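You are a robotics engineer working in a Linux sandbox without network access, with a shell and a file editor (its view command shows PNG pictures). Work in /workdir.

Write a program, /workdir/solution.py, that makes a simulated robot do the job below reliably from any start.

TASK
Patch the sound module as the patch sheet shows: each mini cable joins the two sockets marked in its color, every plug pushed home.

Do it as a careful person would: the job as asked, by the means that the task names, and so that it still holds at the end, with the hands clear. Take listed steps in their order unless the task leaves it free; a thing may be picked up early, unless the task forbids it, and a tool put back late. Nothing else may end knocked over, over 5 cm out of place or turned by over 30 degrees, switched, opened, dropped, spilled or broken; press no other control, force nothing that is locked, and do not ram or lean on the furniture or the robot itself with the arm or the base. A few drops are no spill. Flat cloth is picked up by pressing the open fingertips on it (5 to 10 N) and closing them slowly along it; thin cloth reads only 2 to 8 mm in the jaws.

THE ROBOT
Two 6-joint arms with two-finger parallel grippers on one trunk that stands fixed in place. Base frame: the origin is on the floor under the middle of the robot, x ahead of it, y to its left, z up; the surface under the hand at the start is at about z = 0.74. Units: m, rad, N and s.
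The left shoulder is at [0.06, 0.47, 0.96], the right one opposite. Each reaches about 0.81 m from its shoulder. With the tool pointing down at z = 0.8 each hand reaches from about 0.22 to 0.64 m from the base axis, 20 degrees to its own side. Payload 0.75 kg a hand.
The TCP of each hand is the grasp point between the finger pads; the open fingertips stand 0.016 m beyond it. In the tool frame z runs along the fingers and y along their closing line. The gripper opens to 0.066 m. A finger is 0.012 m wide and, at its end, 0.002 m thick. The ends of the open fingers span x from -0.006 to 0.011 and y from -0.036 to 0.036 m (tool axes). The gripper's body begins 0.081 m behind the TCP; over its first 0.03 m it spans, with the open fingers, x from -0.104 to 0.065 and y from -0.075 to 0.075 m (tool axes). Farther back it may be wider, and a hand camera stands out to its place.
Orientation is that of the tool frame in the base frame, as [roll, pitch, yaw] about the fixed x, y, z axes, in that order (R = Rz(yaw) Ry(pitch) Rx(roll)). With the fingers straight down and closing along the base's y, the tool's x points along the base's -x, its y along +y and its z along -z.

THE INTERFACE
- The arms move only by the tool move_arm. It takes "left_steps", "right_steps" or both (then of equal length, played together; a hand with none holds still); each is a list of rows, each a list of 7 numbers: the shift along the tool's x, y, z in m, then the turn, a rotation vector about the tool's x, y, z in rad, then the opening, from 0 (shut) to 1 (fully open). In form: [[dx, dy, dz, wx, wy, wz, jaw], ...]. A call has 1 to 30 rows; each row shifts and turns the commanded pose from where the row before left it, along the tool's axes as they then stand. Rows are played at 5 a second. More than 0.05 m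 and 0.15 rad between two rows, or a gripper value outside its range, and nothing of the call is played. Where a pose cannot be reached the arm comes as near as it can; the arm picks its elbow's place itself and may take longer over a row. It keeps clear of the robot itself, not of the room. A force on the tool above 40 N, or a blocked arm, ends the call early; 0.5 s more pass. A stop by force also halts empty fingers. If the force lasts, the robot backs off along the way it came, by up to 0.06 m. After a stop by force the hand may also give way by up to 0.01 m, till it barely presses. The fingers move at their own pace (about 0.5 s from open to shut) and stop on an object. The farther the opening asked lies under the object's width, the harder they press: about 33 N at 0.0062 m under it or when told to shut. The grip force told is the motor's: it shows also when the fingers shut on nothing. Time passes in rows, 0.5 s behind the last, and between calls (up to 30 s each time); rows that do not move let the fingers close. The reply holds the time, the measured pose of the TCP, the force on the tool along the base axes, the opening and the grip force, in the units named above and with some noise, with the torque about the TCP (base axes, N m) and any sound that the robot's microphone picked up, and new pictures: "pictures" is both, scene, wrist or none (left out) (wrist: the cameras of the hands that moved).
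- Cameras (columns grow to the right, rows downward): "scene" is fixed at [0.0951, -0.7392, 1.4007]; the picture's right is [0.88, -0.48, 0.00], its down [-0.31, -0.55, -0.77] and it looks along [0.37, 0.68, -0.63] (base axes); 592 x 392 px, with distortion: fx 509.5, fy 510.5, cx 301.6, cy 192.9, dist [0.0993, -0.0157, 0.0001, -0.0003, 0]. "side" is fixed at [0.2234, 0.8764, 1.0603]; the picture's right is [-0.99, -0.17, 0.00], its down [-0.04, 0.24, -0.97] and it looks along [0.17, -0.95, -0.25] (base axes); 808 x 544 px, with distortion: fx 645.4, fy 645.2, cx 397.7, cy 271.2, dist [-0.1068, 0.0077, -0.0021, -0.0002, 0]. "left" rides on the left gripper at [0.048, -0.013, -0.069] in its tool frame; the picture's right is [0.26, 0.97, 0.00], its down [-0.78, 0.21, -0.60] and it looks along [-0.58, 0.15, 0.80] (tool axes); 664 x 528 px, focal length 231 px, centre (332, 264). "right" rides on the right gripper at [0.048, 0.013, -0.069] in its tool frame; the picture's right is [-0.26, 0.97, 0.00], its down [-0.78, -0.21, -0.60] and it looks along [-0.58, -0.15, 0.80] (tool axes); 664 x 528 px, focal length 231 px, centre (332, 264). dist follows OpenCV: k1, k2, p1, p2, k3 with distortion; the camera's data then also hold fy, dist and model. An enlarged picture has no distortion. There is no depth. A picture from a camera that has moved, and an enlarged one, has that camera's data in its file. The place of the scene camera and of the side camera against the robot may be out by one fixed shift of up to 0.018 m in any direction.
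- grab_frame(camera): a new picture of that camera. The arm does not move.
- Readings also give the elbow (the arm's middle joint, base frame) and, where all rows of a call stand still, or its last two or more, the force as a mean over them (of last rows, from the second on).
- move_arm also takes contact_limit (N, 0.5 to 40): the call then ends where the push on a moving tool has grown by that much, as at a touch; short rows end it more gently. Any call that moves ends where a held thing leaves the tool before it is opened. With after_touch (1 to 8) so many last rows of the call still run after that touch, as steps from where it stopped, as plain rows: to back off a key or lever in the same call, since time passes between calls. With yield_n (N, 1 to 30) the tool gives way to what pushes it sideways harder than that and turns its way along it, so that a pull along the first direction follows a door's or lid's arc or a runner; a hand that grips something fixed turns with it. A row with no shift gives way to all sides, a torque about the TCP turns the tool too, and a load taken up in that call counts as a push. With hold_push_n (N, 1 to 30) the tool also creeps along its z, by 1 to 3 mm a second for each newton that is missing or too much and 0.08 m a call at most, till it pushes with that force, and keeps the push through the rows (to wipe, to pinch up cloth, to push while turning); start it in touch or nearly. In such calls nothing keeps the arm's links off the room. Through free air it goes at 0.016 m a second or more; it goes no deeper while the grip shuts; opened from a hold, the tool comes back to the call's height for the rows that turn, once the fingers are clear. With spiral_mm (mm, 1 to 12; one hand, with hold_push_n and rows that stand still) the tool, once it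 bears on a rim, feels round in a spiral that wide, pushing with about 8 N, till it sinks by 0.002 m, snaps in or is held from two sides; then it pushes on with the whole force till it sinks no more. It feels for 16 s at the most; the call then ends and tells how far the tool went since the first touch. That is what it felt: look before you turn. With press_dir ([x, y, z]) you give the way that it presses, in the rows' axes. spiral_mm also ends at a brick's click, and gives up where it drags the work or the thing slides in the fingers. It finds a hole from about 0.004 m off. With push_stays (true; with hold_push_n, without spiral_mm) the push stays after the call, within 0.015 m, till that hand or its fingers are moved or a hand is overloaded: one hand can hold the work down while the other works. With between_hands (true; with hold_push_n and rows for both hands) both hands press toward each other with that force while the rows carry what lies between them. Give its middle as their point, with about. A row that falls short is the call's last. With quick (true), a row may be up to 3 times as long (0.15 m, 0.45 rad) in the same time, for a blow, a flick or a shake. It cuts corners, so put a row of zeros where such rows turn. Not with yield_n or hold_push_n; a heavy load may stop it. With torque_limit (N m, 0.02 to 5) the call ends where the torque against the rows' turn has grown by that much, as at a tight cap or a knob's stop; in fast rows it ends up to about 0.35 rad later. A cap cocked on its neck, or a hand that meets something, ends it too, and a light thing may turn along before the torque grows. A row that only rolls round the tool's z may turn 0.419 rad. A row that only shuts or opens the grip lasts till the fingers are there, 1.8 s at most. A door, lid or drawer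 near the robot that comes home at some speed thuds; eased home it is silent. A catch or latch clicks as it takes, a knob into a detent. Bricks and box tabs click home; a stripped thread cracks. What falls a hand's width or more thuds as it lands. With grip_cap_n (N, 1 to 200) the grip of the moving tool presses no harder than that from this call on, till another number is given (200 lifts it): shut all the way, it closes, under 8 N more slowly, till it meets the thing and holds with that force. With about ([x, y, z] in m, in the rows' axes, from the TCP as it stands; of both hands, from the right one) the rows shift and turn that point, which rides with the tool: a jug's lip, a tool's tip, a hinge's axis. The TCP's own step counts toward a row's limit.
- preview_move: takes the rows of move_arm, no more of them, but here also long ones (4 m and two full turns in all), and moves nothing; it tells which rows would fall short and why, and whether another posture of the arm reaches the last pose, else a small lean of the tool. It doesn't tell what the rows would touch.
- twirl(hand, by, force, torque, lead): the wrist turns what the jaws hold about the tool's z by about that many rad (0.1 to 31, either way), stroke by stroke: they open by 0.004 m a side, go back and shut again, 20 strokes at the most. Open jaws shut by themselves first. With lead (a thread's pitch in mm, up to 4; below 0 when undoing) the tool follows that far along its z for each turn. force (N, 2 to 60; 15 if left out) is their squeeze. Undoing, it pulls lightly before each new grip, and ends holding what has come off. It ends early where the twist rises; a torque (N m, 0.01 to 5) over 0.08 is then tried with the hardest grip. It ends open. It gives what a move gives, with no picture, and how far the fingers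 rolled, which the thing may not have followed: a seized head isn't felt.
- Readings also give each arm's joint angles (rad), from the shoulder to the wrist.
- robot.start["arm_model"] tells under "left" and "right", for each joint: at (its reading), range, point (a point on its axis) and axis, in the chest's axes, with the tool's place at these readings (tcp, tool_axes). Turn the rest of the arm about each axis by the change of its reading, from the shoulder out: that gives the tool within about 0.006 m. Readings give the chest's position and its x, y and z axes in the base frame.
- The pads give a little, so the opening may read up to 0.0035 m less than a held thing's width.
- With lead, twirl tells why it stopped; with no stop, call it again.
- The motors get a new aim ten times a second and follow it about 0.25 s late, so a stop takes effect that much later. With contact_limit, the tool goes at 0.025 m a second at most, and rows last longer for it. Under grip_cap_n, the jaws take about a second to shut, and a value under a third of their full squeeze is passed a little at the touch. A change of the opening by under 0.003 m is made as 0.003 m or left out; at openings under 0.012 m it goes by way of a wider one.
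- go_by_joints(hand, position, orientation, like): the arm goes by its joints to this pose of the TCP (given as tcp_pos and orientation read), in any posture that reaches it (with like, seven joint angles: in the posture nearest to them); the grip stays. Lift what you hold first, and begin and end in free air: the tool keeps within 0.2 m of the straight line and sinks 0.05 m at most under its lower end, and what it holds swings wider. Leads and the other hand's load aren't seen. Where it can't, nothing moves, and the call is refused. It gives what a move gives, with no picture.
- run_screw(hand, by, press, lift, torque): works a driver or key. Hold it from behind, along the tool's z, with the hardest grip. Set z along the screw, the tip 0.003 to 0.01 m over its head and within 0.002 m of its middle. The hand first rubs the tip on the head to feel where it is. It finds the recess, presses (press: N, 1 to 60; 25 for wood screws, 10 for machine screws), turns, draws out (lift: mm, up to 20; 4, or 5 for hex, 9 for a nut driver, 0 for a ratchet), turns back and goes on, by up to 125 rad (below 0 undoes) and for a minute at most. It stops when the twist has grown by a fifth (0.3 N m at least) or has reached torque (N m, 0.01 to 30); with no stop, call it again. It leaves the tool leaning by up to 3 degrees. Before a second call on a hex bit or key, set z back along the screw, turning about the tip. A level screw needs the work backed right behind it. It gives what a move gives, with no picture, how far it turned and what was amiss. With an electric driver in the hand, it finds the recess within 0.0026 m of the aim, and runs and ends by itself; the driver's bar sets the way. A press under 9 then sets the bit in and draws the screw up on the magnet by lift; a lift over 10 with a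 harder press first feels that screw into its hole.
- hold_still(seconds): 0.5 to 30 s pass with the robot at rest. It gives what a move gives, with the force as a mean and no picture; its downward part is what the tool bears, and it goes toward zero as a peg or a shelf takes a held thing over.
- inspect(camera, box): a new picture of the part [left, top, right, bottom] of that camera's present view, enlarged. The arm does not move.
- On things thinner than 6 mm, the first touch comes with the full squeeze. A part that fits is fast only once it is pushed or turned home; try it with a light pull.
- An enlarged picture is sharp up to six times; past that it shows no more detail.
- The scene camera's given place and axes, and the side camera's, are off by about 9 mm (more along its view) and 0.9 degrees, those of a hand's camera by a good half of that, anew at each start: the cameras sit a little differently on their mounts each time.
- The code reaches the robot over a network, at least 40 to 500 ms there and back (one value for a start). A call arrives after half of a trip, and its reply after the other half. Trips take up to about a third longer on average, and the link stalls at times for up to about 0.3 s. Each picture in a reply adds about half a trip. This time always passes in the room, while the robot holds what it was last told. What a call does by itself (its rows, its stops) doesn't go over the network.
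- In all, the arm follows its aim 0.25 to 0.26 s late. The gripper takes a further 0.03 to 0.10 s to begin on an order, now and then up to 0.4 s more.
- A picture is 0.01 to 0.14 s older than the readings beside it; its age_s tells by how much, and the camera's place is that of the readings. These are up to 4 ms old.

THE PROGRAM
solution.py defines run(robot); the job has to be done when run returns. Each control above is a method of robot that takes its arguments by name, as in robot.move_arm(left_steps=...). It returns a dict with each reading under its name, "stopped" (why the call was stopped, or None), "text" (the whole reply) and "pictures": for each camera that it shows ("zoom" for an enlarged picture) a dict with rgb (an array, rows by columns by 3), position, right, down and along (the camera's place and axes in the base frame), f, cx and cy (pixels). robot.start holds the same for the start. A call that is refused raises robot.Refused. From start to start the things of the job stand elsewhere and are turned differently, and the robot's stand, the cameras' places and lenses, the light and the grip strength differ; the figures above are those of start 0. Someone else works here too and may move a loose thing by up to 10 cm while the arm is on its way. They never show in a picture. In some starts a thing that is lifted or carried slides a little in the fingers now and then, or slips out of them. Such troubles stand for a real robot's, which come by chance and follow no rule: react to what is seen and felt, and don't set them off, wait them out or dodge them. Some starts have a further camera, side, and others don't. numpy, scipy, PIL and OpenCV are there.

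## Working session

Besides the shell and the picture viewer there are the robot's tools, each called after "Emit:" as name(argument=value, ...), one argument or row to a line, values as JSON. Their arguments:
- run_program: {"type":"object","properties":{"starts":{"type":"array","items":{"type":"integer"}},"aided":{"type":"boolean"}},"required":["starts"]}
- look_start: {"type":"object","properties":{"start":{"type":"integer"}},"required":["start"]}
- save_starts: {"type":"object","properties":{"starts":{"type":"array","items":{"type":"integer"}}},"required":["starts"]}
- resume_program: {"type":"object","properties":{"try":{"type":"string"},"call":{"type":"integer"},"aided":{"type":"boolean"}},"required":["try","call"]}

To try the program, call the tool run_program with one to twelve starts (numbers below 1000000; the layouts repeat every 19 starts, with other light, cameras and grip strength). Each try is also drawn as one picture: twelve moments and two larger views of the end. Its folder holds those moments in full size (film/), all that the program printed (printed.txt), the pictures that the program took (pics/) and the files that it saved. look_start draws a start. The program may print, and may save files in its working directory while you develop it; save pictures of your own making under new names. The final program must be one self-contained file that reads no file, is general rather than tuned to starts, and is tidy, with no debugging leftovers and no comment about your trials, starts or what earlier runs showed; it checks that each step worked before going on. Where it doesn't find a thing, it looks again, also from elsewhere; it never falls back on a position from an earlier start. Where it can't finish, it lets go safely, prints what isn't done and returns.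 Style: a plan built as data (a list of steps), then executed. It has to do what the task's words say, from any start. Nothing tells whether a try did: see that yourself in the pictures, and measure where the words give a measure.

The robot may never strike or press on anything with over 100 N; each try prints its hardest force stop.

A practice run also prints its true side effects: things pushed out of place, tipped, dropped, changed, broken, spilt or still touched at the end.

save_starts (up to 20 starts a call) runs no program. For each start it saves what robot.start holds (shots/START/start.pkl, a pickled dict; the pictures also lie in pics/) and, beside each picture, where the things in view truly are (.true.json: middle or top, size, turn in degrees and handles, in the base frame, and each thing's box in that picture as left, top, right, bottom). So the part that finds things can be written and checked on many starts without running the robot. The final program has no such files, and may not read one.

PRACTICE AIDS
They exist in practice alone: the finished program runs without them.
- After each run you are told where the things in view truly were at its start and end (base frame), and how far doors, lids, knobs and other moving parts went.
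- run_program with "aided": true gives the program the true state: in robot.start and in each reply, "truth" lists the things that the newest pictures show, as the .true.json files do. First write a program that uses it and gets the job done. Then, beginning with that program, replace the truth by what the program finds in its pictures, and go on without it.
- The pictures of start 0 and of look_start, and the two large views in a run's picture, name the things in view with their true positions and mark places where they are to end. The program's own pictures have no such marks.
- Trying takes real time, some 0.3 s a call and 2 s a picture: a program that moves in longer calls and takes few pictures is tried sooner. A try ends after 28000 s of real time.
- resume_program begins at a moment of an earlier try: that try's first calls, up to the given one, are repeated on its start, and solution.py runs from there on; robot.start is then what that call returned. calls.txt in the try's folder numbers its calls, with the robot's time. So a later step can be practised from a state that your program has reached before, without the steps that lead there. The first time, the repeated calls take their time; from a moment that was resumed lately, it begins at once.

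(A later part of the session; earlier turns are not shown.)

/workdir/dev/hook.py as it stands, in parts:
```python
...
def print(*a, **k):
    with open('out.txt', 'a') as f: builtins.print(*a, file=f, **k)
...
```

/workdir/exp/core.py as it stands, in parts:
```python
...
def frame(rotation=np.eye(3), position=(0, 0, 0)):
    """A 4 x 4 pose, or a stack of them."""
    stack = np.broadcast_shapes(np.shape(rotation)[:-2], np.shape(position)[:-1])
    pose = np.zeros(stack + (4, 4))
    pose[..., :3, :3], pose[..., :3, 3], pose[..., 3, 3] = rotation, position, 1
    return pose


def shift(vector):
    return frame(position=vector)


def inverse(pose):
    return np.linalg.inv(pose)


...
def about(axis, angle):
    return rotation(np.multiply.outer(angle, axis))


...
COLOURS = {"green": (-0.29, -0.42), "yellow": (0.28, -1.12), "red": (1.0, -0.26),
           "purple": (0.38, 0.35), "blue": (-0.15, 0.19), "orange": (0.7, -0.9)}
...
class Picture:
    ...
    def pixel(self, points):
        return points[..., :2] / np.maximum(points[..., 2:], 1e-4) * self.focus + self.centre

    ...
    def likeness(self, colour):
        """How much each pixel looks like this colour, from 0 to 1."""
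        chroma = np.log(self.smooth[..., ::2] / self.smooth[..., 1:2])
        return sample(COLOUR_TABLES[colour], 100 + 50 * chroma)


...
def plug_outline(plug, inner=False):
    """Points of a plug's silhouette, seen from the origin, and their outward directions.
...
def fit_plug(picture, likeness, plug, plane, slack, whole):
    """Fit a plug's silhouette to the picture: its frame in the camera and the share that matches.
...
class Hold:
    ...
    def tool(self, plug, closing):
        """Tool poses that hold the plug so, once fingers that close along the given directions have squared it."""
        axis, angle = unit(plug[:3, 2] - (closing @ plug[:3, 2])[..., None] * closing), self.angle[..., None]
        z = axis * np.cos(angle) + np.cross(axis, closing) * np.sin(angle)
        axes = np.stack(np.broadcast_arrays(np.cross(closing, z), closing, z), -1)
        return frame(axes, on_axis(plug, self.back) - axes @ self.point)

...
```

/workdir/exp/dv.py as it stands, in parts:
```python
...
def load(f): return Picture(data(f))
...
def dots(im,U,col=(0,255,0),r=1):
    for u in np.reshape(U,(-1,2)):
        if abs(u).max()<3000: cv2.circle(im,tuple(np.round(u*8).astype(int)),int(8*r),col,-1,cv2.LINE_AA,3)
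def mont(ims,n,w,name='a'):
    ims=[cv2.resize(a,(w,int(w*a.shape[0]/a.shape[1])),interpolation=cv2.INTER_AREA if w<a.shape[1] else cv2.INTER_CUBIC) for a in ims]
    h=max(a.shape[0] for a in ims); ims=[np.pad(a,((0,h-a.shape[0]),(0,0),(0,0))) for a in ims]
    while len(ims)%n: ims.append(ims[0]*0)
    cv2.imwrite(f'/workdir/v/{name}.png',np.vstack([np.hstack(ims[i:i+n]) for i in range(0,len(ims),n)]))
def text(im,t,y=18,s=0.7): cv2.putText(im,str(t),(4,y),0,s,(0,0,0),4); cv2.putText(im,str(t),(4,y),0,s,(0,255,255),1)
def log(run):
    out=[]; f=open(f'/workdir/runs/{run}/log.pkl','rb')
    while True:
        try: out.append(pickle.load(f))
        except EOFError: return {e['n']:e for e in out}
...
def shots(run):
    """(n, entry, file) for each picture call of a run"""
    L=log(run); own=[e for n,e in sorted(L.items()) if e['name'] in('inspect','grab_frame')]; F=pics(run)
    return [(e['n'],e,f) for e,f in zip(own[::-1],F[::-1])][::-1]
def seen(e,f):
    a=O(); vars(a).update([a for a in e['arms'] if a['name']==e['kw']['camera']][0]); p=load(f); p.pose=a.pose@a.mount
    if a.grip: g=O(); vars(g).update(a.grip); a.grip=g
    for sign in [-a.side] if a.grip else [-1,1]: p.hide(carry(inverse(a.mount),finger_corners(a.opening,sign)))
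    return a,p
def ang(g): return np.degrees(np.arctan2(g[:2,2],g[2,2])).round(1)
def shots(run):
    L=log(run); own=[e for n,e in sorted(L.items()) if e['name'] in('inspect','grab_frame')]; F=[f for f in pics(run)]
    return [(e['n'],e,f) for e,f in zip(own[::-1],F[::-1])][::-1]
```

```bash
cd /workdir; cat dev/hook.py dev/d1.py dev/d3.py build.py exp/lg.sh exp/ed.py exp/mock.py exp/dv.py
```

```text
import pickle, traceback, time, sys, os
np.set_printoptions(precision=4, suppress=True, linewidth=190)
import builtins
def print(*a, **k):
    with open('out.txt', 'a') as f: builtins.print(*a, file=f, **k)
def snapshot(job):
    return dict(world=dict(vars(job.world)), lying=dict(job.survey.lying), order=job.patching.order, panel_seen={a.name: v for a, v in job.patching.panel_seen.items()}, dropped=dict(job.rig.dropped),
                arms=[{k: (dict(vars(v)) if k == 'grip' and v else v) for k, v in vars(a).items() if k != 'lens'} for a in job.arms])
LIMIT = 950
class Spy:
    def __init__(s, robot, n=0, start=None):
        s.r, s.n, s.job, s.start, s.Refused, s.t, s.cpu = robot, n, None, start or robot.start, robot.Refused, 0, 0
        pickle.dump(s.start, open('start.pkl', 'wb'))
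    def __getattr__(s, name):
        def f(**kw):
            s.n += 1
            if s.t > LIMIT: raise TimeoutError('dev limit')
            r = getattr(s.r, name)(**kw)
            if 'time' in r: s.t = r['time']
            if s.job:
                pickle.dump(dict(n=s.n, t=s.t, name=name, kw=kw, text=r['text'], truth=r.get('truth'), **snapshot(s.job)), open('log.pkl', 'ab'))
            if 'heard' in r['text']: print('   HEARD', s.n, r['text'][r['text'].index('heard'):][:60].split('\n')[0])
            if 'out of reach' in r['text']: print('   SHORT', s.n, r['text'][r['text'].index('out of reach'):][45:150].split('\n')[0])
            if r.get('stopped'): print('   STOPPED', s.n, r['stopped'][:200])
            return r
        return f
def traced(obj, spy, names):
    for name in names:
        def wrap(f, name=name):
            def g(*a, **k):
                print(f'[{spy.n} t={spy.t:.0f} cpu={time.process_time():.0f} w={time.strftime("%H:%M:%S")}] {name}', *[(x.arm.name, x.socket, round(float(x.hold.angle) / DEG)) if isinstance(x, End) else getattr(x, 'name', x) for x in a[:1] if isinstance(x, (str, End, Arm))])
                if name == 'pick' and spy.job.world.seated: spy.grab_frame(camera='scene')
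                return f(*a, **k)
            return g
        if hasattr(obj, name): setattr(obj, name, wrap(getattr(obj, name)))
STEPS = ['take_standing', 'pick', 'take_hanging', 'hover', 'spread', 'enter', 'push_home', 'draw_out', 'recover', 'finish', 'lay_down', 'check']
def spied(spy):
    job = spy.job = Job(spy)
    for o in (job, job.handling, job.patching): traced(o, spy, STEPS)
    return job
def fresh(robot): return spied(Spy(robot))
def resumed(robot, run, n):
    d = '/workdir/runs/' + run + '/'
    job = spied(Spy(robot, n, pickle.load(open(d + 'start.pkl', 'rb'))))
    f = open(d + 'log.pkl', 'rb'); out = open('log.pkl', 'ab')
    while True:
        try: e = pickle.load(f)
        except EOFError: break
        if e['n'] > n: break
        pickle.dump(e, out)
    out.close()
    vars(job.world).update(e['world']); job.survey.lying = e['lying']; job.patching.order = e['order']; job.patching.panel_seen = {a: e['panel_seen'][a.name] for a in job.arms if a.name in (e['panel_seen'] or {})}
    for a, v in zip(job.arms, e['arms']):
        vars(a).update(v)
        if a.grip: g = Grip(None, None); vars(g).update(a.grip); a.grip = g
        if 'left_tcp_pos' in robot.start: a.read(robot.start)
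    return job
def tb(): print(''.join(traceback.format_exception(sys.exc_info()[1], limit=-4))[-1200:])
def run(robot):
    job = fresh(robot)
    try:
        while (plan := job.plan()) and job.troubles.total() < 14:
            job.perform(plan)
        job.finish()
    except Exception: tb()
def run(robot):
    job = fresh(robot)
    try:
        while (plan := job.plan()) and job.troubles.total() < 3 and job.rig.robot.t < 220:
            plan = [s for s in plan if s.subject in ('survey',) + tuple(job.patching.order[:1])]
            if not plan: break
            job.perform(plan)
        print('end', time.strftime("%H:%M:%S"), job.rig.robot.t, job.world.seated)
    except Exception: tb()
import sys,glob
parts=sorted(glob.glob('/workdir/src/[a-z]_*.py'))
code=''.join(open(p).read() for p in parts)
open('/workdir/exp/core.py','w').write(code)
if len(sys.argv)>1:
    if sys.argv[1]=='final': code=''.join(l for l in code.splitlines(True) if '# DEV' not in l)
    else: code+='\n\n'+open('/workdir/dev/hook.py').read()+open(sys.argv[1]).read()
    compile(code,'solution.py','exec')
    open('/workdir/solution.py','w').write(code)
#!/bin/bash
cut -c1-${W:-130} /workdir/runs/$1/out.txt | sed -E 's/ cpu=[0-9]+ w=[0-9:]+//; s/ +/ /g' | grep -v -E "^ (${X:-zzz}|option|aim|feel)" 
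def path(p): return p if '/' in p else f'/workdir/src/{p}.py'
def sub(p,a,b,n=1):
    p=path(p); s=open(p).read(); assert s.count(a)>=1,(p,a); open(p,'w').write(s.replace(a,b) if n==0 else s.replace(a,b,n))
def between(p,a,b,new):
    p=path(p); s=open(p).read(); i=s.index(a); j=s.index(b,i) if b else len(s); open(p,'w').write(s[:i]+new+s[j:])
import sys; sys.path.insert(0,'/workdir/exp')
import core, pickle, time, traceback, numpy as np
from core import *
np.set_printoptions(precision=3, suppress=True, linewidth=190)
LAY=pickle.load(open('/workdir/exp/lay.pkl','rb'))
WIRING={'green':[(1,1),(1,2)],'yellow':[(1,0),(1,3)],'red':[(0,3),(2,4)],'purple':[(0,1),(1,4)],'blue':[(0,4),(2,5)],'orange':[(0,2),(1,5)]}
V='-v' in sys.argv; BAND='-b' in sys.argv
core.print=(lambda *a,**k: print(*a)) if V else (lambda *a,**k: print('    !',*a) if not str(a[0]).startswith(' ') else None)
class Fake:
    class Refused(Exception): pass
    def __init__(s,n):
        s.start=pickle.load(open(f'/workdir/shots/{n}/start.pkl','rb')); s.arms=[Arm(h,s.start) for h in HANDS]
        s.cmd={a.name:a.pose.copy() for a in s.arms}; s.t=0; s.job=None; s.worst={}; s.step=''; s.times={}; s.info=None; s.band=None; s.needs={}
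    def tick(s,dt): s.t+=dt; s.times[s.step.split()[0]]=s.times.get(s.step.split()[0],0)+dt
    def reply(s,text=''):
        r=dict(text=text,stopped=None,time=s.t)
        for a in s.arms:
            T=a.links(a.joints)[0]
            r.update({a.name+'_tcp_pos':T[:3,3],a.name+'_orientation':Rotation.from_matrix(T[:3,:3]).as_euler('xyz'),a.name+'_opening':a.opening,a.name+'_wrist_force':[0,0,0]})
        return r
    def note(s,k,v):
        if v<s.worst.get(k,(9,))[0]: s.worst[k]=(round(float(v),3),s.step,s.info)
    def move_arm(s,**kw):
        n=max(len(kw.get(a.name+'_steps',[])) for a in s.arms); assert 1<=n<=30,n
        pressing=sys._getframe(2).f_code.co_name=='press'
        for i in range(n):
            for a in s.arms:
                if a.name+'_steps' in kw:
                    row=np.array(kw[a.name+'_steps'][i]); assert length(row[:3])<=.05 and length(row[3:6])<=.15 and 0<=row[6]<=1,(row,s.step)
                    s.cmd[a.name]=s.cmd[a.name]@frame(rotation(row[3:6]),row[:3]); q,m=a.solve(s.cmd[a.name])
                    a.joints=np.clip(a.joints,q-a.play(q),q+a.play(q)); a.opening=row[6]*.066 or .0095
                    s.info=(a.name,[sys._getframe(k).f_code.co_name for k in (2,3,4)],i,n,q.round(2).tolist()); s.note('margin',m)
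                    if not pressing and s.job.world.panel is not None:
                        g=s.job.world.gaps(a,a.joints)
                        if 'pick' not in s.step: s.note('table',g[0])
                        s.note('deck',g[1:4].min()); s.note('module',g[4:6].min())
                        if len(g)>7: s.note('plugs',g[6:-1].min() if a.opening<.02 else 1)
                        if len(g)>6: s.note('sheet',g[-1])
            s.note('arms',gap_between(s.arms,[a.joints for a in s.arms]))
            s.band_step()
        s.tick(n/5+0.8)
        return s.reply('snap' if pressing and n==7 and sys._getframe(4).f_code.co_name=='push_home' else '')
    def band_step(s):
        J=s.job; G=[a.grip for a in J.arms]; col=[g.colour for g in G if g]
        if not col or not BAND: s.band=None; return
        plugs=[]
        for a,g in zip(s.arms,G):
            if g: plugs.append(a.links(a.joints)[0]@g.plug)
            else:
                k=[k for k in J.world.seated if J.world.entered[k]==col[0]]
                if not k: s.band=None; return
                plugs.append(plug_frame(J.world.socket(k[0]),-Z,PIN))
        E=np.array([on_axis(p,PLUG_END+.012) for p in plugs]); S=[a.spheres(a.joints) for a in s.arms]
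        C=np.vstack([c for c,r in S]); R=np.hstack([r for c,r in S])+.001
        if s.band is None: s.band=np.linspace(E[0],E[1],40); s.prev=(E,C)
        E0,C0=s.prev; n=int(max(abs(C-C0).max(),abs(E-E0).max())/.002)+2; B=s.band
        for f in np.linspace(0,1,n+1)[1:]:
            c=C0+(C-C0)*f; B[[0,-1]]=E0+(E-E0)*f
            for it in range(3):
                for _ in range(2): B[1:-1]=(B[:-2]+B[2:]+B[1:-1])/3
                d=B[1:-1,None]-c; l=length(d); B[1:-1]+=(d/l[...,None]*(R-l).clip(0)[...,None]).sum(1)
            w=np.r_[0,np.cumsum(length(np.diff(B,axis=0)))]; B=np.transpose([np.interp(np.linspace(0,w[-1],40),w,x) for x in B.T])
        s.band=B; s.prev=(E,C); need=w[-1]+.024; s.needs.setdefault(s.step,[]).append(round(need*1000))
        if not (s.info[1][1]=='straight' and s.info[1][2]=='take_hanging'): s.note('-need',-need)
    def grab_frame(s,camera): pass
    def hold_still(s,seconds): s.tick(seconds+.3); return s.reply()
class Pic:
    def __init__(s,pose): s.pose=pose
    def likeness(s,c): return np.zeros((8,8),np.float32)
    def pixel(s,p): return p[...,:2]*0
def trial(n,seed=0):
    rng=np.random.default_rng(n+100*seed); L=LAY[n]; robot=Fake(n); job=robot.job=Job(robot)
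    def look(arm,target=None,size=0):
        robot.tick(.4)
        if target is not None:
            px=arm.lens.pixel(carry(inverse(arm.pose@arm.mount),target)); robot.note('view',min(px.min(),(arm.lens.size-px).min())/1000)
        return Pic(arm.pose@arm.mount)
    job.rig.look=look
    PANEL.find=lambda p,g,s,m=(): inverse(p.pose)@L['panel']; PANEL.last=(0,0,0); core.find_mount=lambda p,m,o: m
    def read_sheet():
        guess=frame(about(Y,-SHEET_SLOPE),job.world.panel[:3,3]+(0.22,0,0.135)); job.world.sheet=guess@shift(0.04*Z)
        arm=sorted(job.arms,key=lambda arm:-arm.side*guess[1,3])[0]; other=job.rig.other(arm)
        job.rig.route({arm:job.survey.view(arm,guess[:3,3],0.36,60*DEG),other:other.home}); job.world.sheet=L['sheet']; job.world.wiring=WIRING
    job.survey.read_sheet=read_sheet
    lying={c:[plug_frame(np.array(p),about(Z,np.radians(y-90))[:,0],0.025) for p,y in v.items()] for c,v in L['plugs'].items()}
    for c in WIRING: lying.setdefault(c,[plug_frame(np.array([.38,-.4,.745]),-X,.025)])
    hang={}
    def plugs_in(picture,colour,plane,spread,*a):
        holders=[a for a in job.arms if a.grip]
        if 'draw_out' in robot.step or 'push_home' in robot.step: return [plug_frame(job.world.socket(k),-Z,PIN) for k in WIRING[colour]]
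        if holders:
            if 0 not in hang or length(hang[0][:3,2]-plane[:3,0])>1e-3: hang[0]=plug_frame(plane[:3,3]+rng.normal(size=3)*(.025,.025,.005)*(1 if spread>.05 else .4),unit(-Z+rng.normal(size=3)*.12),PLUG_MIDDLE)
            return [hang[0]]
        return [p for p in lying[colour] if length(on_axis(p,PLUG_MIDDLE)[:2]-plane[:2,3])<spread+.01]
    core.plugs_in=plugs_in
    def fit_grip(arm,picture,whole):
        g=arm.grip
        if not hasattr(g,'seen'): g.seen=1; g.sightings=[0]; g.plug=plug_frame(on_axis(g.plug,.033),unit(g.plug[:3,2]+(.03,0,-.03)+rng.normal(size=3)*(.03,.1,.03)),.033+rng.normal()*.0015)
        return True
    core.fit_grip=fit_grip; core.fit_plug=lambda picture,likeness,plug,*a: (plug,1)
    t0=time.process_time()
    def named(step):
        def f(*a):
            robot.step=f"{step.action.__name__} {step.subject} "+' '.join(f'{e.arm.name[0]}{e.socket}{round(float(e.hold.angle)/DEG)}' for e in a[:1] if isinstance(e,End))
            if V: print(robot.step)
            step.action(*a)
        return step._replace(action=f)
    while plan:=job.plan(): job.perform([named(s) for s in plan])
    robot.step='finish'; job.finish()
    print(n,'seated',len(job.world.seated),'t',round(robot.t),'cpu',round(time.process_time()-t0),dict(job.troubles),''.join(c[0] for c in job.patching.order))
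    lim=dict(margin=-.03,table=.005,deck=.01,module=.001,plugs=.003,sheet=.01,arms=.02,view=.03); lim["-need"]=-.28
    print('    ',{k:v for k,v in robot.worst.items() if v[0]<lim[k]})
    if V: print(*[f'{k} {v[::2]}' for k,v in robot.needs.items() if max(v)>275],sep='\n')
    return robot
Arm.give=lambda s,f: np.zeros(6)
if __name__=='__main__':
    for n in [int(a) for a in sys.argv[1:] if a.isdigit()] or range(19):
        try: r=trial(n)
        except Exception: print(n,traceback.format_exc(limit=-3))
    print({k:round(v) for k,v in r.times.items()})
import sys; sys.path.insert(0,'/workdir/exp')
from core import *; import json,glob,pickle,time
np.set_printoptions(precision=4, suppress=True, linewidth=170)
def data(f):
    d=json.load(open(f[:-4]+'.json')); d['rgb']=cv2.imread(f)[:,:,::-1].copy(); return d
def load(f): return Picture(data(f))
def pics(run): return [f for f in sorted(glob.glob(f'/workdir/runs/{run}/pics/*.png')) if '/000_' not in f]
def dots(im,U,col=(0,255,0),r=1):
    for u in np.reshape(U,(-1,2)):
        if abs(u).max()<3000: cv2.circle(im,tuple(np.round(u*8).astype(int)),int(8*r),col,-1,cv2.LINE_AA,3)
def mont(ims,n,w,name='a'):
    ims=[cv2.resize(a,(w,int(w*a.shape[0]/a.shape[1])),interpolation=cv2.INTER_AREA if w<a.shape[1] else cv2.INTER_CUBIC) for a in ims]
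    h=max(a.shape[0] for a in ims); ims=[np.pad(a,((0,h-a.shape[0]),(0,0),(0,0))) for a in ims]
    while len(ims)%n: ims.append(ims[0]*0)
    cv2.imwrite(f'/workdir/v/{name}.png',np.vstack([np.hstack(ims[i:i+n]) for i in range(0,len(ims),n)]))
def text(im,t,y=18,s=0.7): cv2.putText(im,str(t),(4,y),0,s,(0,0,0),4); cv2.putText(im,str(t),(4,y),0,s,(0,255,255),1)
def log(run):
    out=[]; f=open(f'/workdir/runs/{run}/log.pkl','rb')
    while True:
        try: out.append(pickle.load(f))
        except EOFError: return {e['n']:e for e in out}
def drawplug(im,p,plug,col=(0,255,0),r=1.5):
    dots(im,p.pixel(plug_outline(plug)[0]),col,r); dots(im,p.pixel(plug[:3,3]),(255,255,0),2)
class O: pass
def shots(run):
    """(n, entry, file) for each picture call of a run"""
    L=log(run); own=[e for n,e in sorted(L.items()) if e['name'] in('inspect','grab_frame')]; F=pics(run)
    return [(e['n'],e,f) for e,f in zip(own[::-1],F[::-1])][::-1]
def seen(e,f):
    a=O(); vars(a).update([a for a in e['arms'] if a['name']==e['kw']['camera']][0]); p=load(f); p.pose=a.pose@a.mount
    if a.grip: g=O(); vars(g).update(a.grip); a.grip=g
    for sign in [-a.side] if a.grip else [-1,1]: p.hide(carry(inverse(a.mount),finger_corners(a.opening,sign)))
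    return a,p
def ang(g): return np.degrees(np.arctan2(g[:2,2],g[2,2])).round(1)
def shots(run):
    L=log(run); own=[e for n,e in sorted(L.items()) if e['name'] in('inspect','grab_frame')]; F=[f for f in pics(run)]
    return [(e['n'],e,f) for e,f in zip(own[::-1],F[::-1])][::-1]
```

```bash
cd /workdir; cat exp/t10.py; ls runs | grep 029 | tr '\n' ' '; ls runs/029_start14 runs/029_start14/film; for s in 12 13 14 15 16 17 18 19 20 21 22 23; do echo $s $(ls runs/029_start$s/pics | grep scene | tr '\n' ' '); done
```

```text
from dv import *
ims=[]
for arg in sys.argv[2:]:
    run,ns=arg.split(':'); S=shots(run)
    for k in ns.split(','):
        n,e,f=next(x for x in S if x[0]>=int(k))
        im=cv2.imread(f); text(im,f"{run[-2:]} {n} {e['kw']['camera']}",24,.9); ims.append(im)
k=int(sys.argv[1]); mont(ims,k,1860//k)
029_start12 029_start13 029_start14 029_start15 029_start16 029_start17 029_start18 029_start19 029_start20 029_start21 029_start22 029_start23 runs/029_start14:
calls.txt
film
film.png
log.pkl
out.txt
pics
printed.txt
solution.py
start.pkl

runs/029_start14/film:
00_0s.png
01_41s.png
02_67s.png
03_111s.png
04_139s.png
05_197s.png
06_238s.png
07_336s.png
08_419s.png
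09_581s.png
10_673s.png
11_751s.png
12 000_scene.json 000_scene.png 336_scene.json 336_scene.png 550_scene.json 550_scene.png
13 000_scene.json 000_scene.png 510_scene.json 510_scene.png 518_scene.json 518_scene.png 522_scene.json 522_scene.png 535_scene.json 535_scene.png 548_scene.json 548_scene.png 561_scene.json 561_scene.png 591_scene.json 591_scene.png 621_scene.json 621_scene.png
14 000_scene.json 000_scene.png 185_scene.json 185_scene.png 460_scene.json 460_scene.png
15 000_scene.json 000_scene.png 379_scene.json 379_scene.png 522_scene.json 522_scene.png
16 000_scene.json 000_scene.png 158_scene.json 158_scene.png 300_scene.json 300_scene.png 440_scene.json 440_scene.png
17 000_scene.json 000_scene.png 301_scene.json 301_scene.png
18 000_scene.json 000_scene.png 106_scene.json 106_scene.png 442_scene.json 442_scene.png
19 000_scene.json 000_scene.png 172_scene.json 172_scene.png 392_scene.json 392_scene.png 489_scene.json 489_scene.png 654_scene.json 654_scene.png
20 000_scene.json 000_scene.png 177_scene.json 177_scene.png 341_scene.json 341_scene.png 431_scene.json 431_scene.png
21 000_scene.json 000_scene.png 324_scene.json 324_scene.png 583_scene.json 583_scene.png 684_scene.json 684_scene.png
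22 000_scene.json 000_scene.png 113_scene.json 113_scene.png 322_scene.json 322_scene.png
23 000_scene.json 000_scene.png 178_scene.json 178_scene.png 333_scene.json 333_scene.png 444_scene.json 444_scene.png 657_scene.json 657_scene.png
```

```bash
cd /workdir; cat > exp/t50.py <<'E'
from dv import *
ims=[]
for a in sys.argv[2:]:
    r,n=a.split(':'); f=glob.glob(f'/workdir/runs/{r}/pics/{n}_scene.png')[0]
    im=cv2.imread(f)[60:330,130:520]; im=cv2.resize(im,None,fx=1.6,fy=1.6,interpolation=cv2.INTER_CUBIC); text(im,a); ims.append(im)
k=int(sys.argv[1]); mont(ims,k,1860//k)
E
cd exp; python3 t50.py 3 029_start16:158 029_start16:300 029_start16:440 029_start19:392 029_start19:489 029_start19:654 029_start23:333 029_start23:444 029_start23:657 029_start20:431 029_start21:583 029_start21:684
```

```text
(no output)
```

View /workdir/v/a.png

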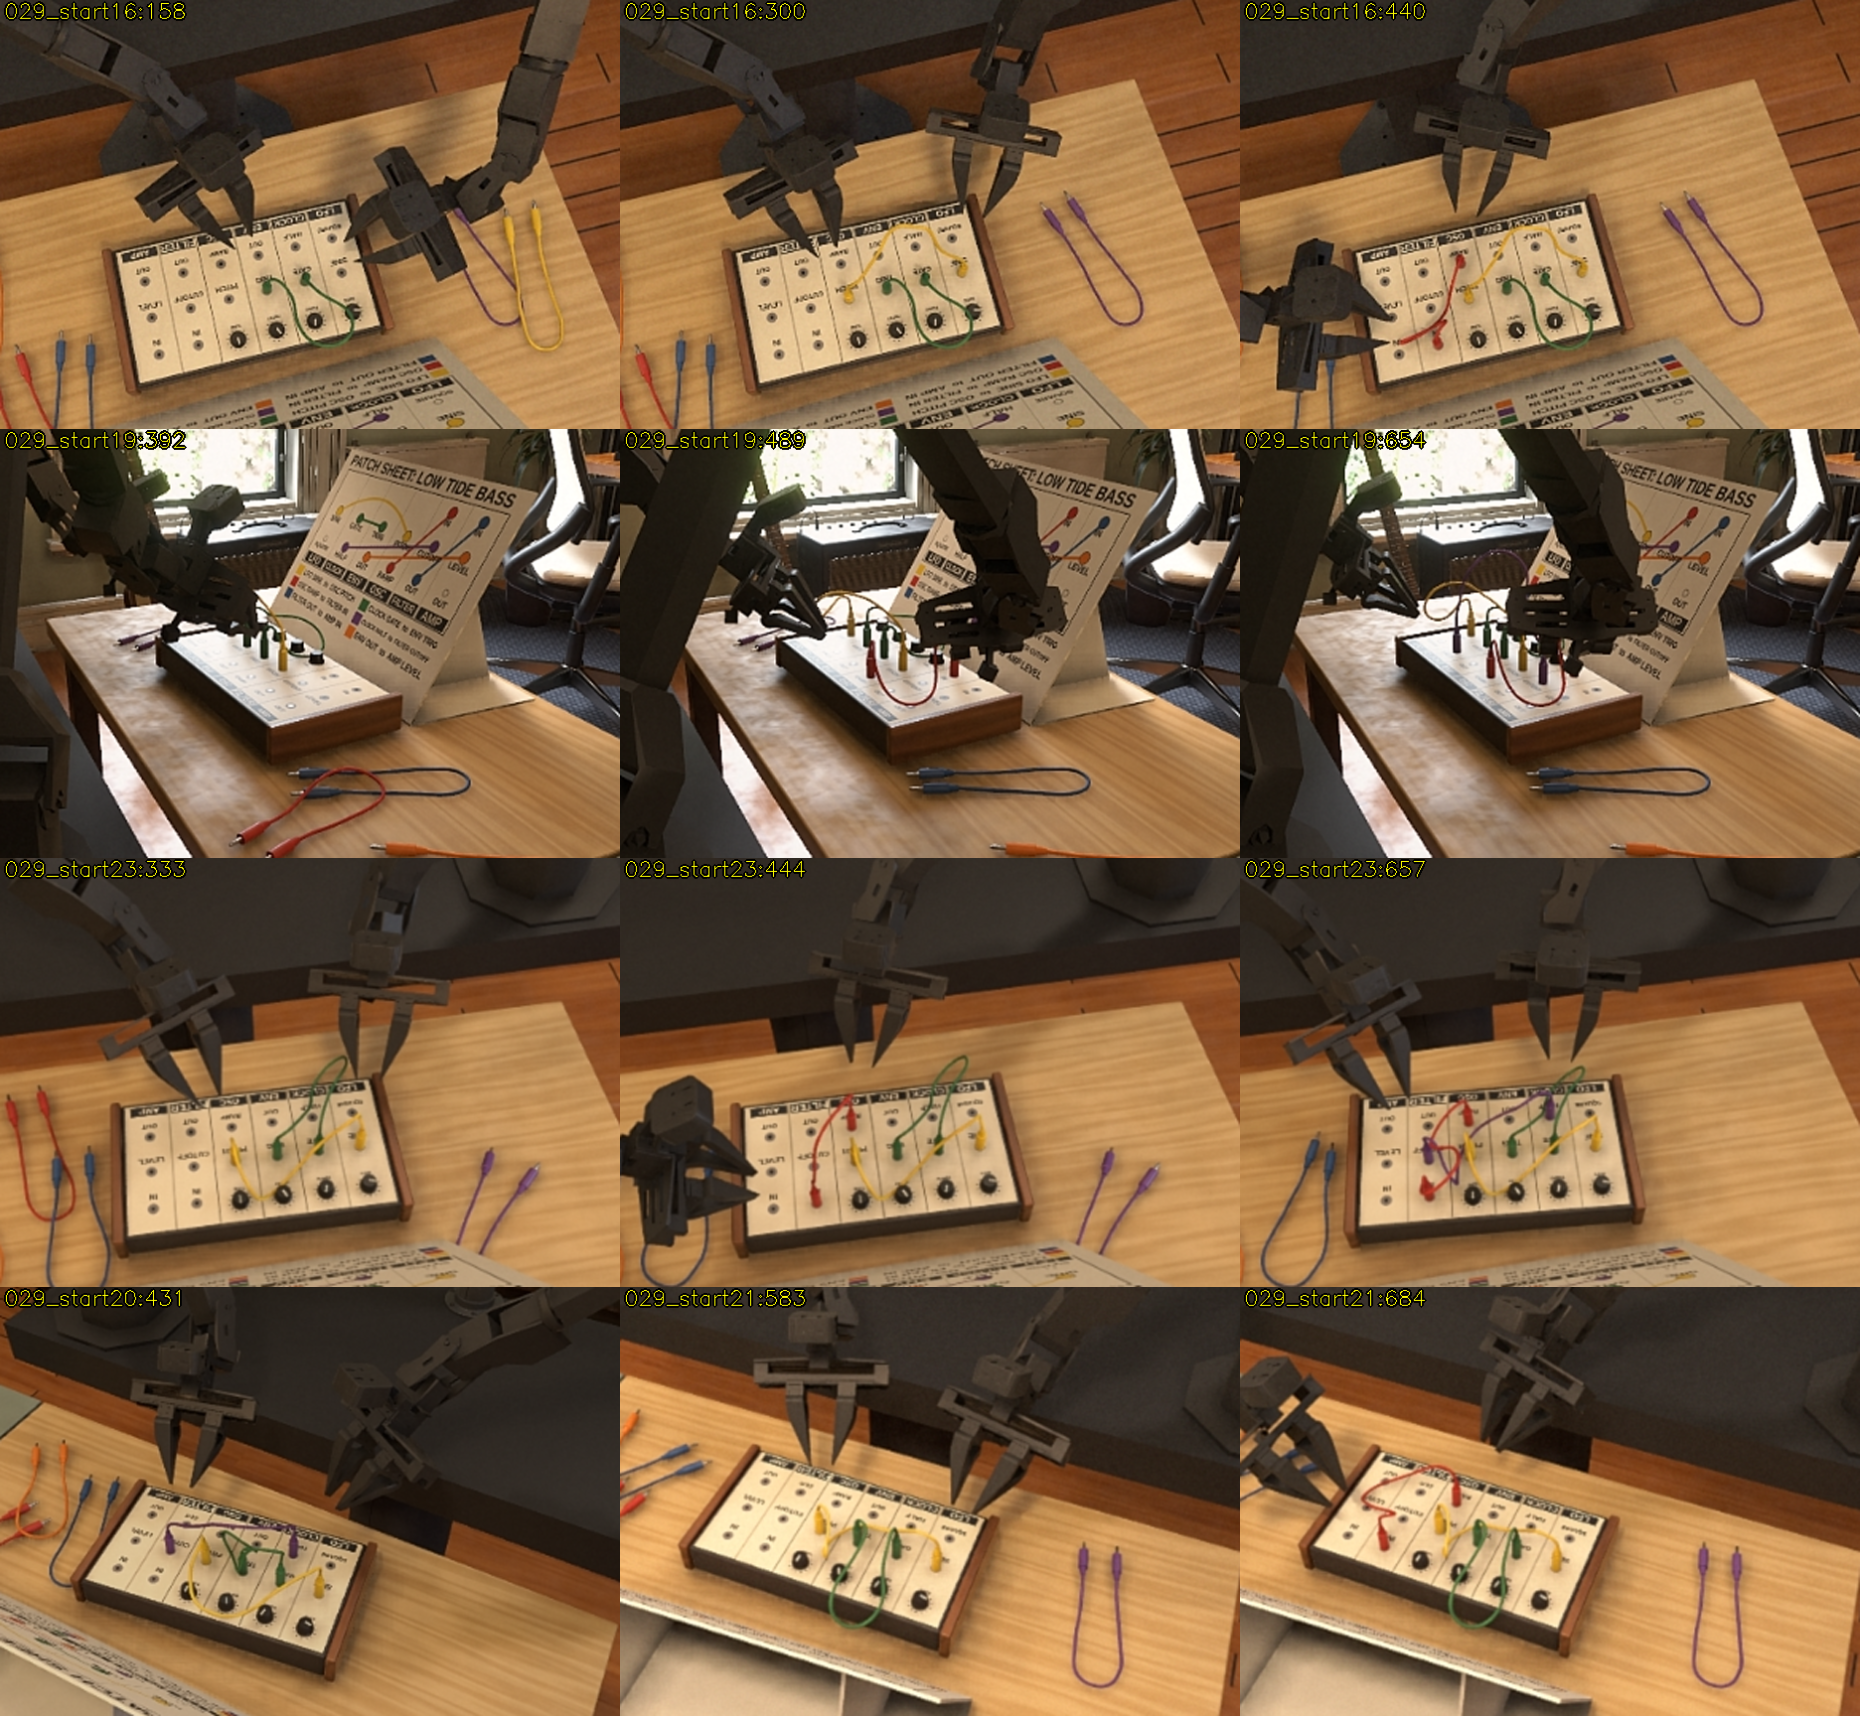

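```bash
cd /workdir/exp; cat > t51.py <<'E'
# collect in-hand pictures of run 029 into a dataset (picture file, arm state), with refit share
from dv import *
out=[]
for s in range(12,24):
    run=f'029_start{s}'; L=log(run); S=shots(run); gid=0; last={}
    ids={}
    for n,e in sorted(L.items()):
        for a in e['arms']:
            has=bool(a['grip'])
            if has and not last.get(a['name']): gid+=1; ids[a['name']]=gid
            last[a['name']]=has
            a['gid']=ids.get(a['name'])
    for n,e,f in S:
        if e['name']!='inspect': continue
        a=[a for a in e['arms'] if a['name']==e['kw']['camera']][0]
        if not a['grip']: continue
        box=e['kw']['box']
        if box[3]-box[1]>520: wide=True
        out.append(dict(s=s,n=n,e=e,f=f,gid=a['gid'],h=box[3]-box[1],z=a['pose'][2,3],colour=a['grip']['colour'],socket=a['grip']['socket'],k=len(a['grip']['sightings'])))
pickle.dump(out,open('inhand.pkl','wb')); print(len(out), collections.Counter(o['h']//50*50 for o in out))
E
python3 t51.py
cat > t52.py <<'E'
from dv import *
import core; core.print=lambda *a,**k:None
D=pickle.load(open('inhand.pkl','rb')); R=[]
t=time.time()
for o in D:
    if o['h']>200 or o['socket']: continue
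    a,p=seen(o['e'],o['f']); tool=inverse(a.mount); like=p.likeness(o['colour']); between=tool@frame(about(X,np.pi/2)); fits=[]
    for slide in (0,-.006,.006,-.012,.012):
        fits.append(fit_plug(p,like,tool@a.grip.plug@shift(slide*Z),between,(.002,.2),True))
        if fits[-1][1]>.72: break
    plug,share=max(fits,key=lambda f:f[1]); g=a.mount@plug
    R.append((o['s'],o['n'],o['colour'],share,len(fits)))
print(len(R),time.time()-t)
for c in COLOURS:
    v=np.array([r[3] for r in R if r[2]==c]); 
    if len(v): print(c,len(v),np.percentile(v,[5,10,25,50,75]).round(2),(v<.5).sum())
print([(r[0],r[1],r[2][0],round(r[3],2)) for r in R if r[3]<.66])
E
python3 t52.py
```

```text
Traceback (most recent call last):
  File "/workdir/exp/t51.py", line 19, in <module>
    out.append(dict(s=s,n=n,e=e,f=f,gid=a['gid'],h=box[3]-box[1],z=a['pose'][2,3],colour=a['grip']['colour'],socket=a['grip']['socket'],k=len(a['grip']['sightings'])))
                                        ~^^^^^^^
KeyError: 'gid'
Traceback (most recent call last):
  File "/workdir/exp/t52.py", line 3, in <module>
    D=pickle.load(open('inhand.pkl','rb')); R=[]
                  ~~~~^^^^^^^^^^^^^^^^^^^
FileNotFoundError: [Errno 2] No such file or directory: 'inhand.pkl'
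```

```bash
cd /workdir/exp; sed -i 's/for n,e,f in S:/for n,e,f in S:\n        e=L[n]/' t51.py; python3 t51.py; python3 t52.py
```

```text
1362 Counter({350: 604, 150: 302, 300: 146, 400: 110, 500: 106, 100: 88, 450: 4, 250: 2})
390 44.65758776664734
green 107 [0.5  0.59 0.67 0.79 0.86] 5
yellow 138 [0.   0.5  0.67 0.76 0.86] 14
red 53 [0.57 0.63 0.72 0.9  0.97] 2
purple 50 [0.52 0.64 0.72 0.8  0.89] 2
blue 42 [0.   0.   0.5  0.65 0.76] 9
[(12, 135, 'g', np.float64(0.66)), (12, 138, 'g', np.float64(0.5)), (12, 381, 'y', np.float64(0.5)), (12, 593, 'p', np.float64(0.66)), (12, 595, 'p', np.float64(0.53)), (13, 28, 'g', np.float64(0.48)), (13, 61, 'g', np.float64(0.48)), (13, 91, 'g', np.float64(0.38)), (13, 114, 'g', np.float64(0.64)), (14, 184, 'y', np.float64(0.63)), (14, 336, 'y', np.float64(0.57)), (15, 39, 'g', np.float64(0.65)), (15, 83, 'g', np.float64(0.51)), (15, 170, 'g', np.float64(0.66)), (15, 227, 'g', np.float64(0.48)), (15, 270, 'g', np.float64(0.64)), (15, 289, 'g', np.float64(0.57)), (15, 401, 'y', np.float64(0.63)), (15, 407, 'y', np.float64(0.54)), (15, 412, 'y', np.float64(0.49)), (15, 524, 'r', np.float64(0.63)), (15, 557, 'r', np.float64(0.55)), (15, 586, 'r', np.float64(0.48)), (15, 601, 'r', np.float64(0.64)), (16, 79, 'g', np.float64(0.6)), (16, 186, 'y', 0), (17, 167, 'g', np.float64(0.65)), (17, 203, 'g', np.float64(0.58)), (17, 221, 'g', np.float64(0.6)), (17, 239, 'g', np.float64(0.48)), (17, 245, 'g', np.float64(0.62)), (17, 362, 'y', np.float64(0.47)), (17, 428, 'y', np.float64(0.55)), (17, 430, 'y', 0), (17, 432, 'y', 0), (18, 240, 'y', np.float64(0.57)), (18, 260, 'y', 0), (18, 273, 'y', np.float64(0.38)), (18, 329, 'y', 0), (18, 344, 'y', np.float64(0.61)), (18, 351, 'y', 0), (18, 356, 'y', 0), (18, 361, 'y', 0), (18, 451, 'r', 0), (19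, 22, 'g', np.float64(0.66)), (19, 46, 'g', np.float64(0.5)), (19, 61, 'g', np.float64(0.66)), (19, 76, 'g', np.float64(0.59)), (19, 166, 'y', 0), (19, 195, 'y', np.float64(0.5)), (19, 210, 'y', np.float64(0.65)), (19, 244, 'y', np.float64(0.61)), (19, 458, 'p', 0), (19, 478, 'p', np.float64(0.53)), (19, 495, 'p', np.float64(0.44)), (19, 620, 'b', np.float64(0.52)), (19, 634, 'b', np.float64(0.48)), (19, 661, 'b', np.float64(0.59)), (19, 683, 'b', 0), (19, 698, 'b', np.float64(0.57)), (19, 707, 'b', 0), (19, 709, 'b', np.float64(0.6)), (19, 712, 'b', 0), (19, 717, 'b', 0), (19, 722, 'b', 0), (19, 724, 'b', np.float64(0.51)), (20, 43, 'g', np.float64(0.66)), (20, 209, 'y', np.float64(0.63)), (20, 246, 'y', np.float64(0.57)), (20, 436, 'b', np.float64(0.5)), (20, 451, 'b', np.float64(0.55)), (20, 453, 'b', 0), (20, 455, 'b', np.float64(0.6)), (20, 457, 'b', np.float64(0.65)), (20, 459, 'b', np.float64(0.65)), (20, 519, 'b', np.float64(0.47)), (20, 539, 'b', np.float64(0.5)), (20, 575, 'b', np.float64(0.66)), (20, 591, 'b', 0), (20, 609, 'b', np.float64(0.65)), (21, 146, 'g', np.float64(0.62)), (21, 178, 'g', np.float64(0.58)), (21, 393, 'y', 0), (21, 419, 'y', 0), (21, 449, 'y', np.float64(0.5)), (21, 652, 'p', np.float64(0.66)), (22, 190, 'y', np.float64(0.66)), (22, 231, 'y', np.float64(0.52)), (22, 300, 'r', np.float64(0.59)), (23, 56, 'g', np.float64(0.64)), (23, 207, 'y', np.float64(0.61)), (23, 349, 'r', np.float64(0.62)), (23, 433, 'p', np.float64(0.51)), (23, 632, 'b', np.float64(0.65)), (23, 681, 'b', np.float64(0.62)), (23, 783, 'b', np.float64(0.64))]
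```

```bash
cd /workdir/exp; cat > t53.py <<'E'
from dv import *
import core; core.print=lambda *a,**k:None
D={(o['s'],o['n']):o for o in pickle.load(open('inhand.pkl','rb'))}; ims=[]
for arg in sys.argv[2:]:
    o=D[tuple(map(int,arg.split(':')))]
    a,p=seen(o['e'],o['f']); tool=inverse(a.mount); like=p.likeness(o['colour']); between=tool@frame(about(X,np.pi/2)); fits=[]
    for slide in (0,-.006,.006,-.012,.012):
        fits.append((*fit_plug(p,like,tool@a.grip.plug@shift(slide*Z),between,(.002,.2),True),getattr(fit_plug,'last',None)))
        if fits[-1][1]>.72: break
    plug,share,(found,hits,shown,tip)=max(fits,key=lambda f:f[1])
    im=p.rgb[:,:,::-1].copy(); im=(255*(im/255)**.6).astype(np.uint8); U=p.pixel(plug_outline(plug)[0])
    dots(im,U[hits],(0,255,0),2); dots(im,U[shown&~hits],(0,0,255),2); dots(im,U[~shown],(128,128,128),2)
    l=cv2.resize((like*255).astype(np.uint8),None,fx=.3,fy=.3); im[-l.shape[0]:,:l.shape[1]]=l[...,None]
    text(im,f'{arg} {share:.2f} {ang(a.mount@plug)}',24,.8); ims.append(im)
k=int(sys.argv[1]); mont(ims,k,1860//k)
E
python3 t53.py 4 13:28 13:91 16:186 17:430 18:260 18:351 18:451 19:166 19:458 19:683 19:712 20:453 20:591 21:393 15:412 17:239
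```

```text
(no output)
```

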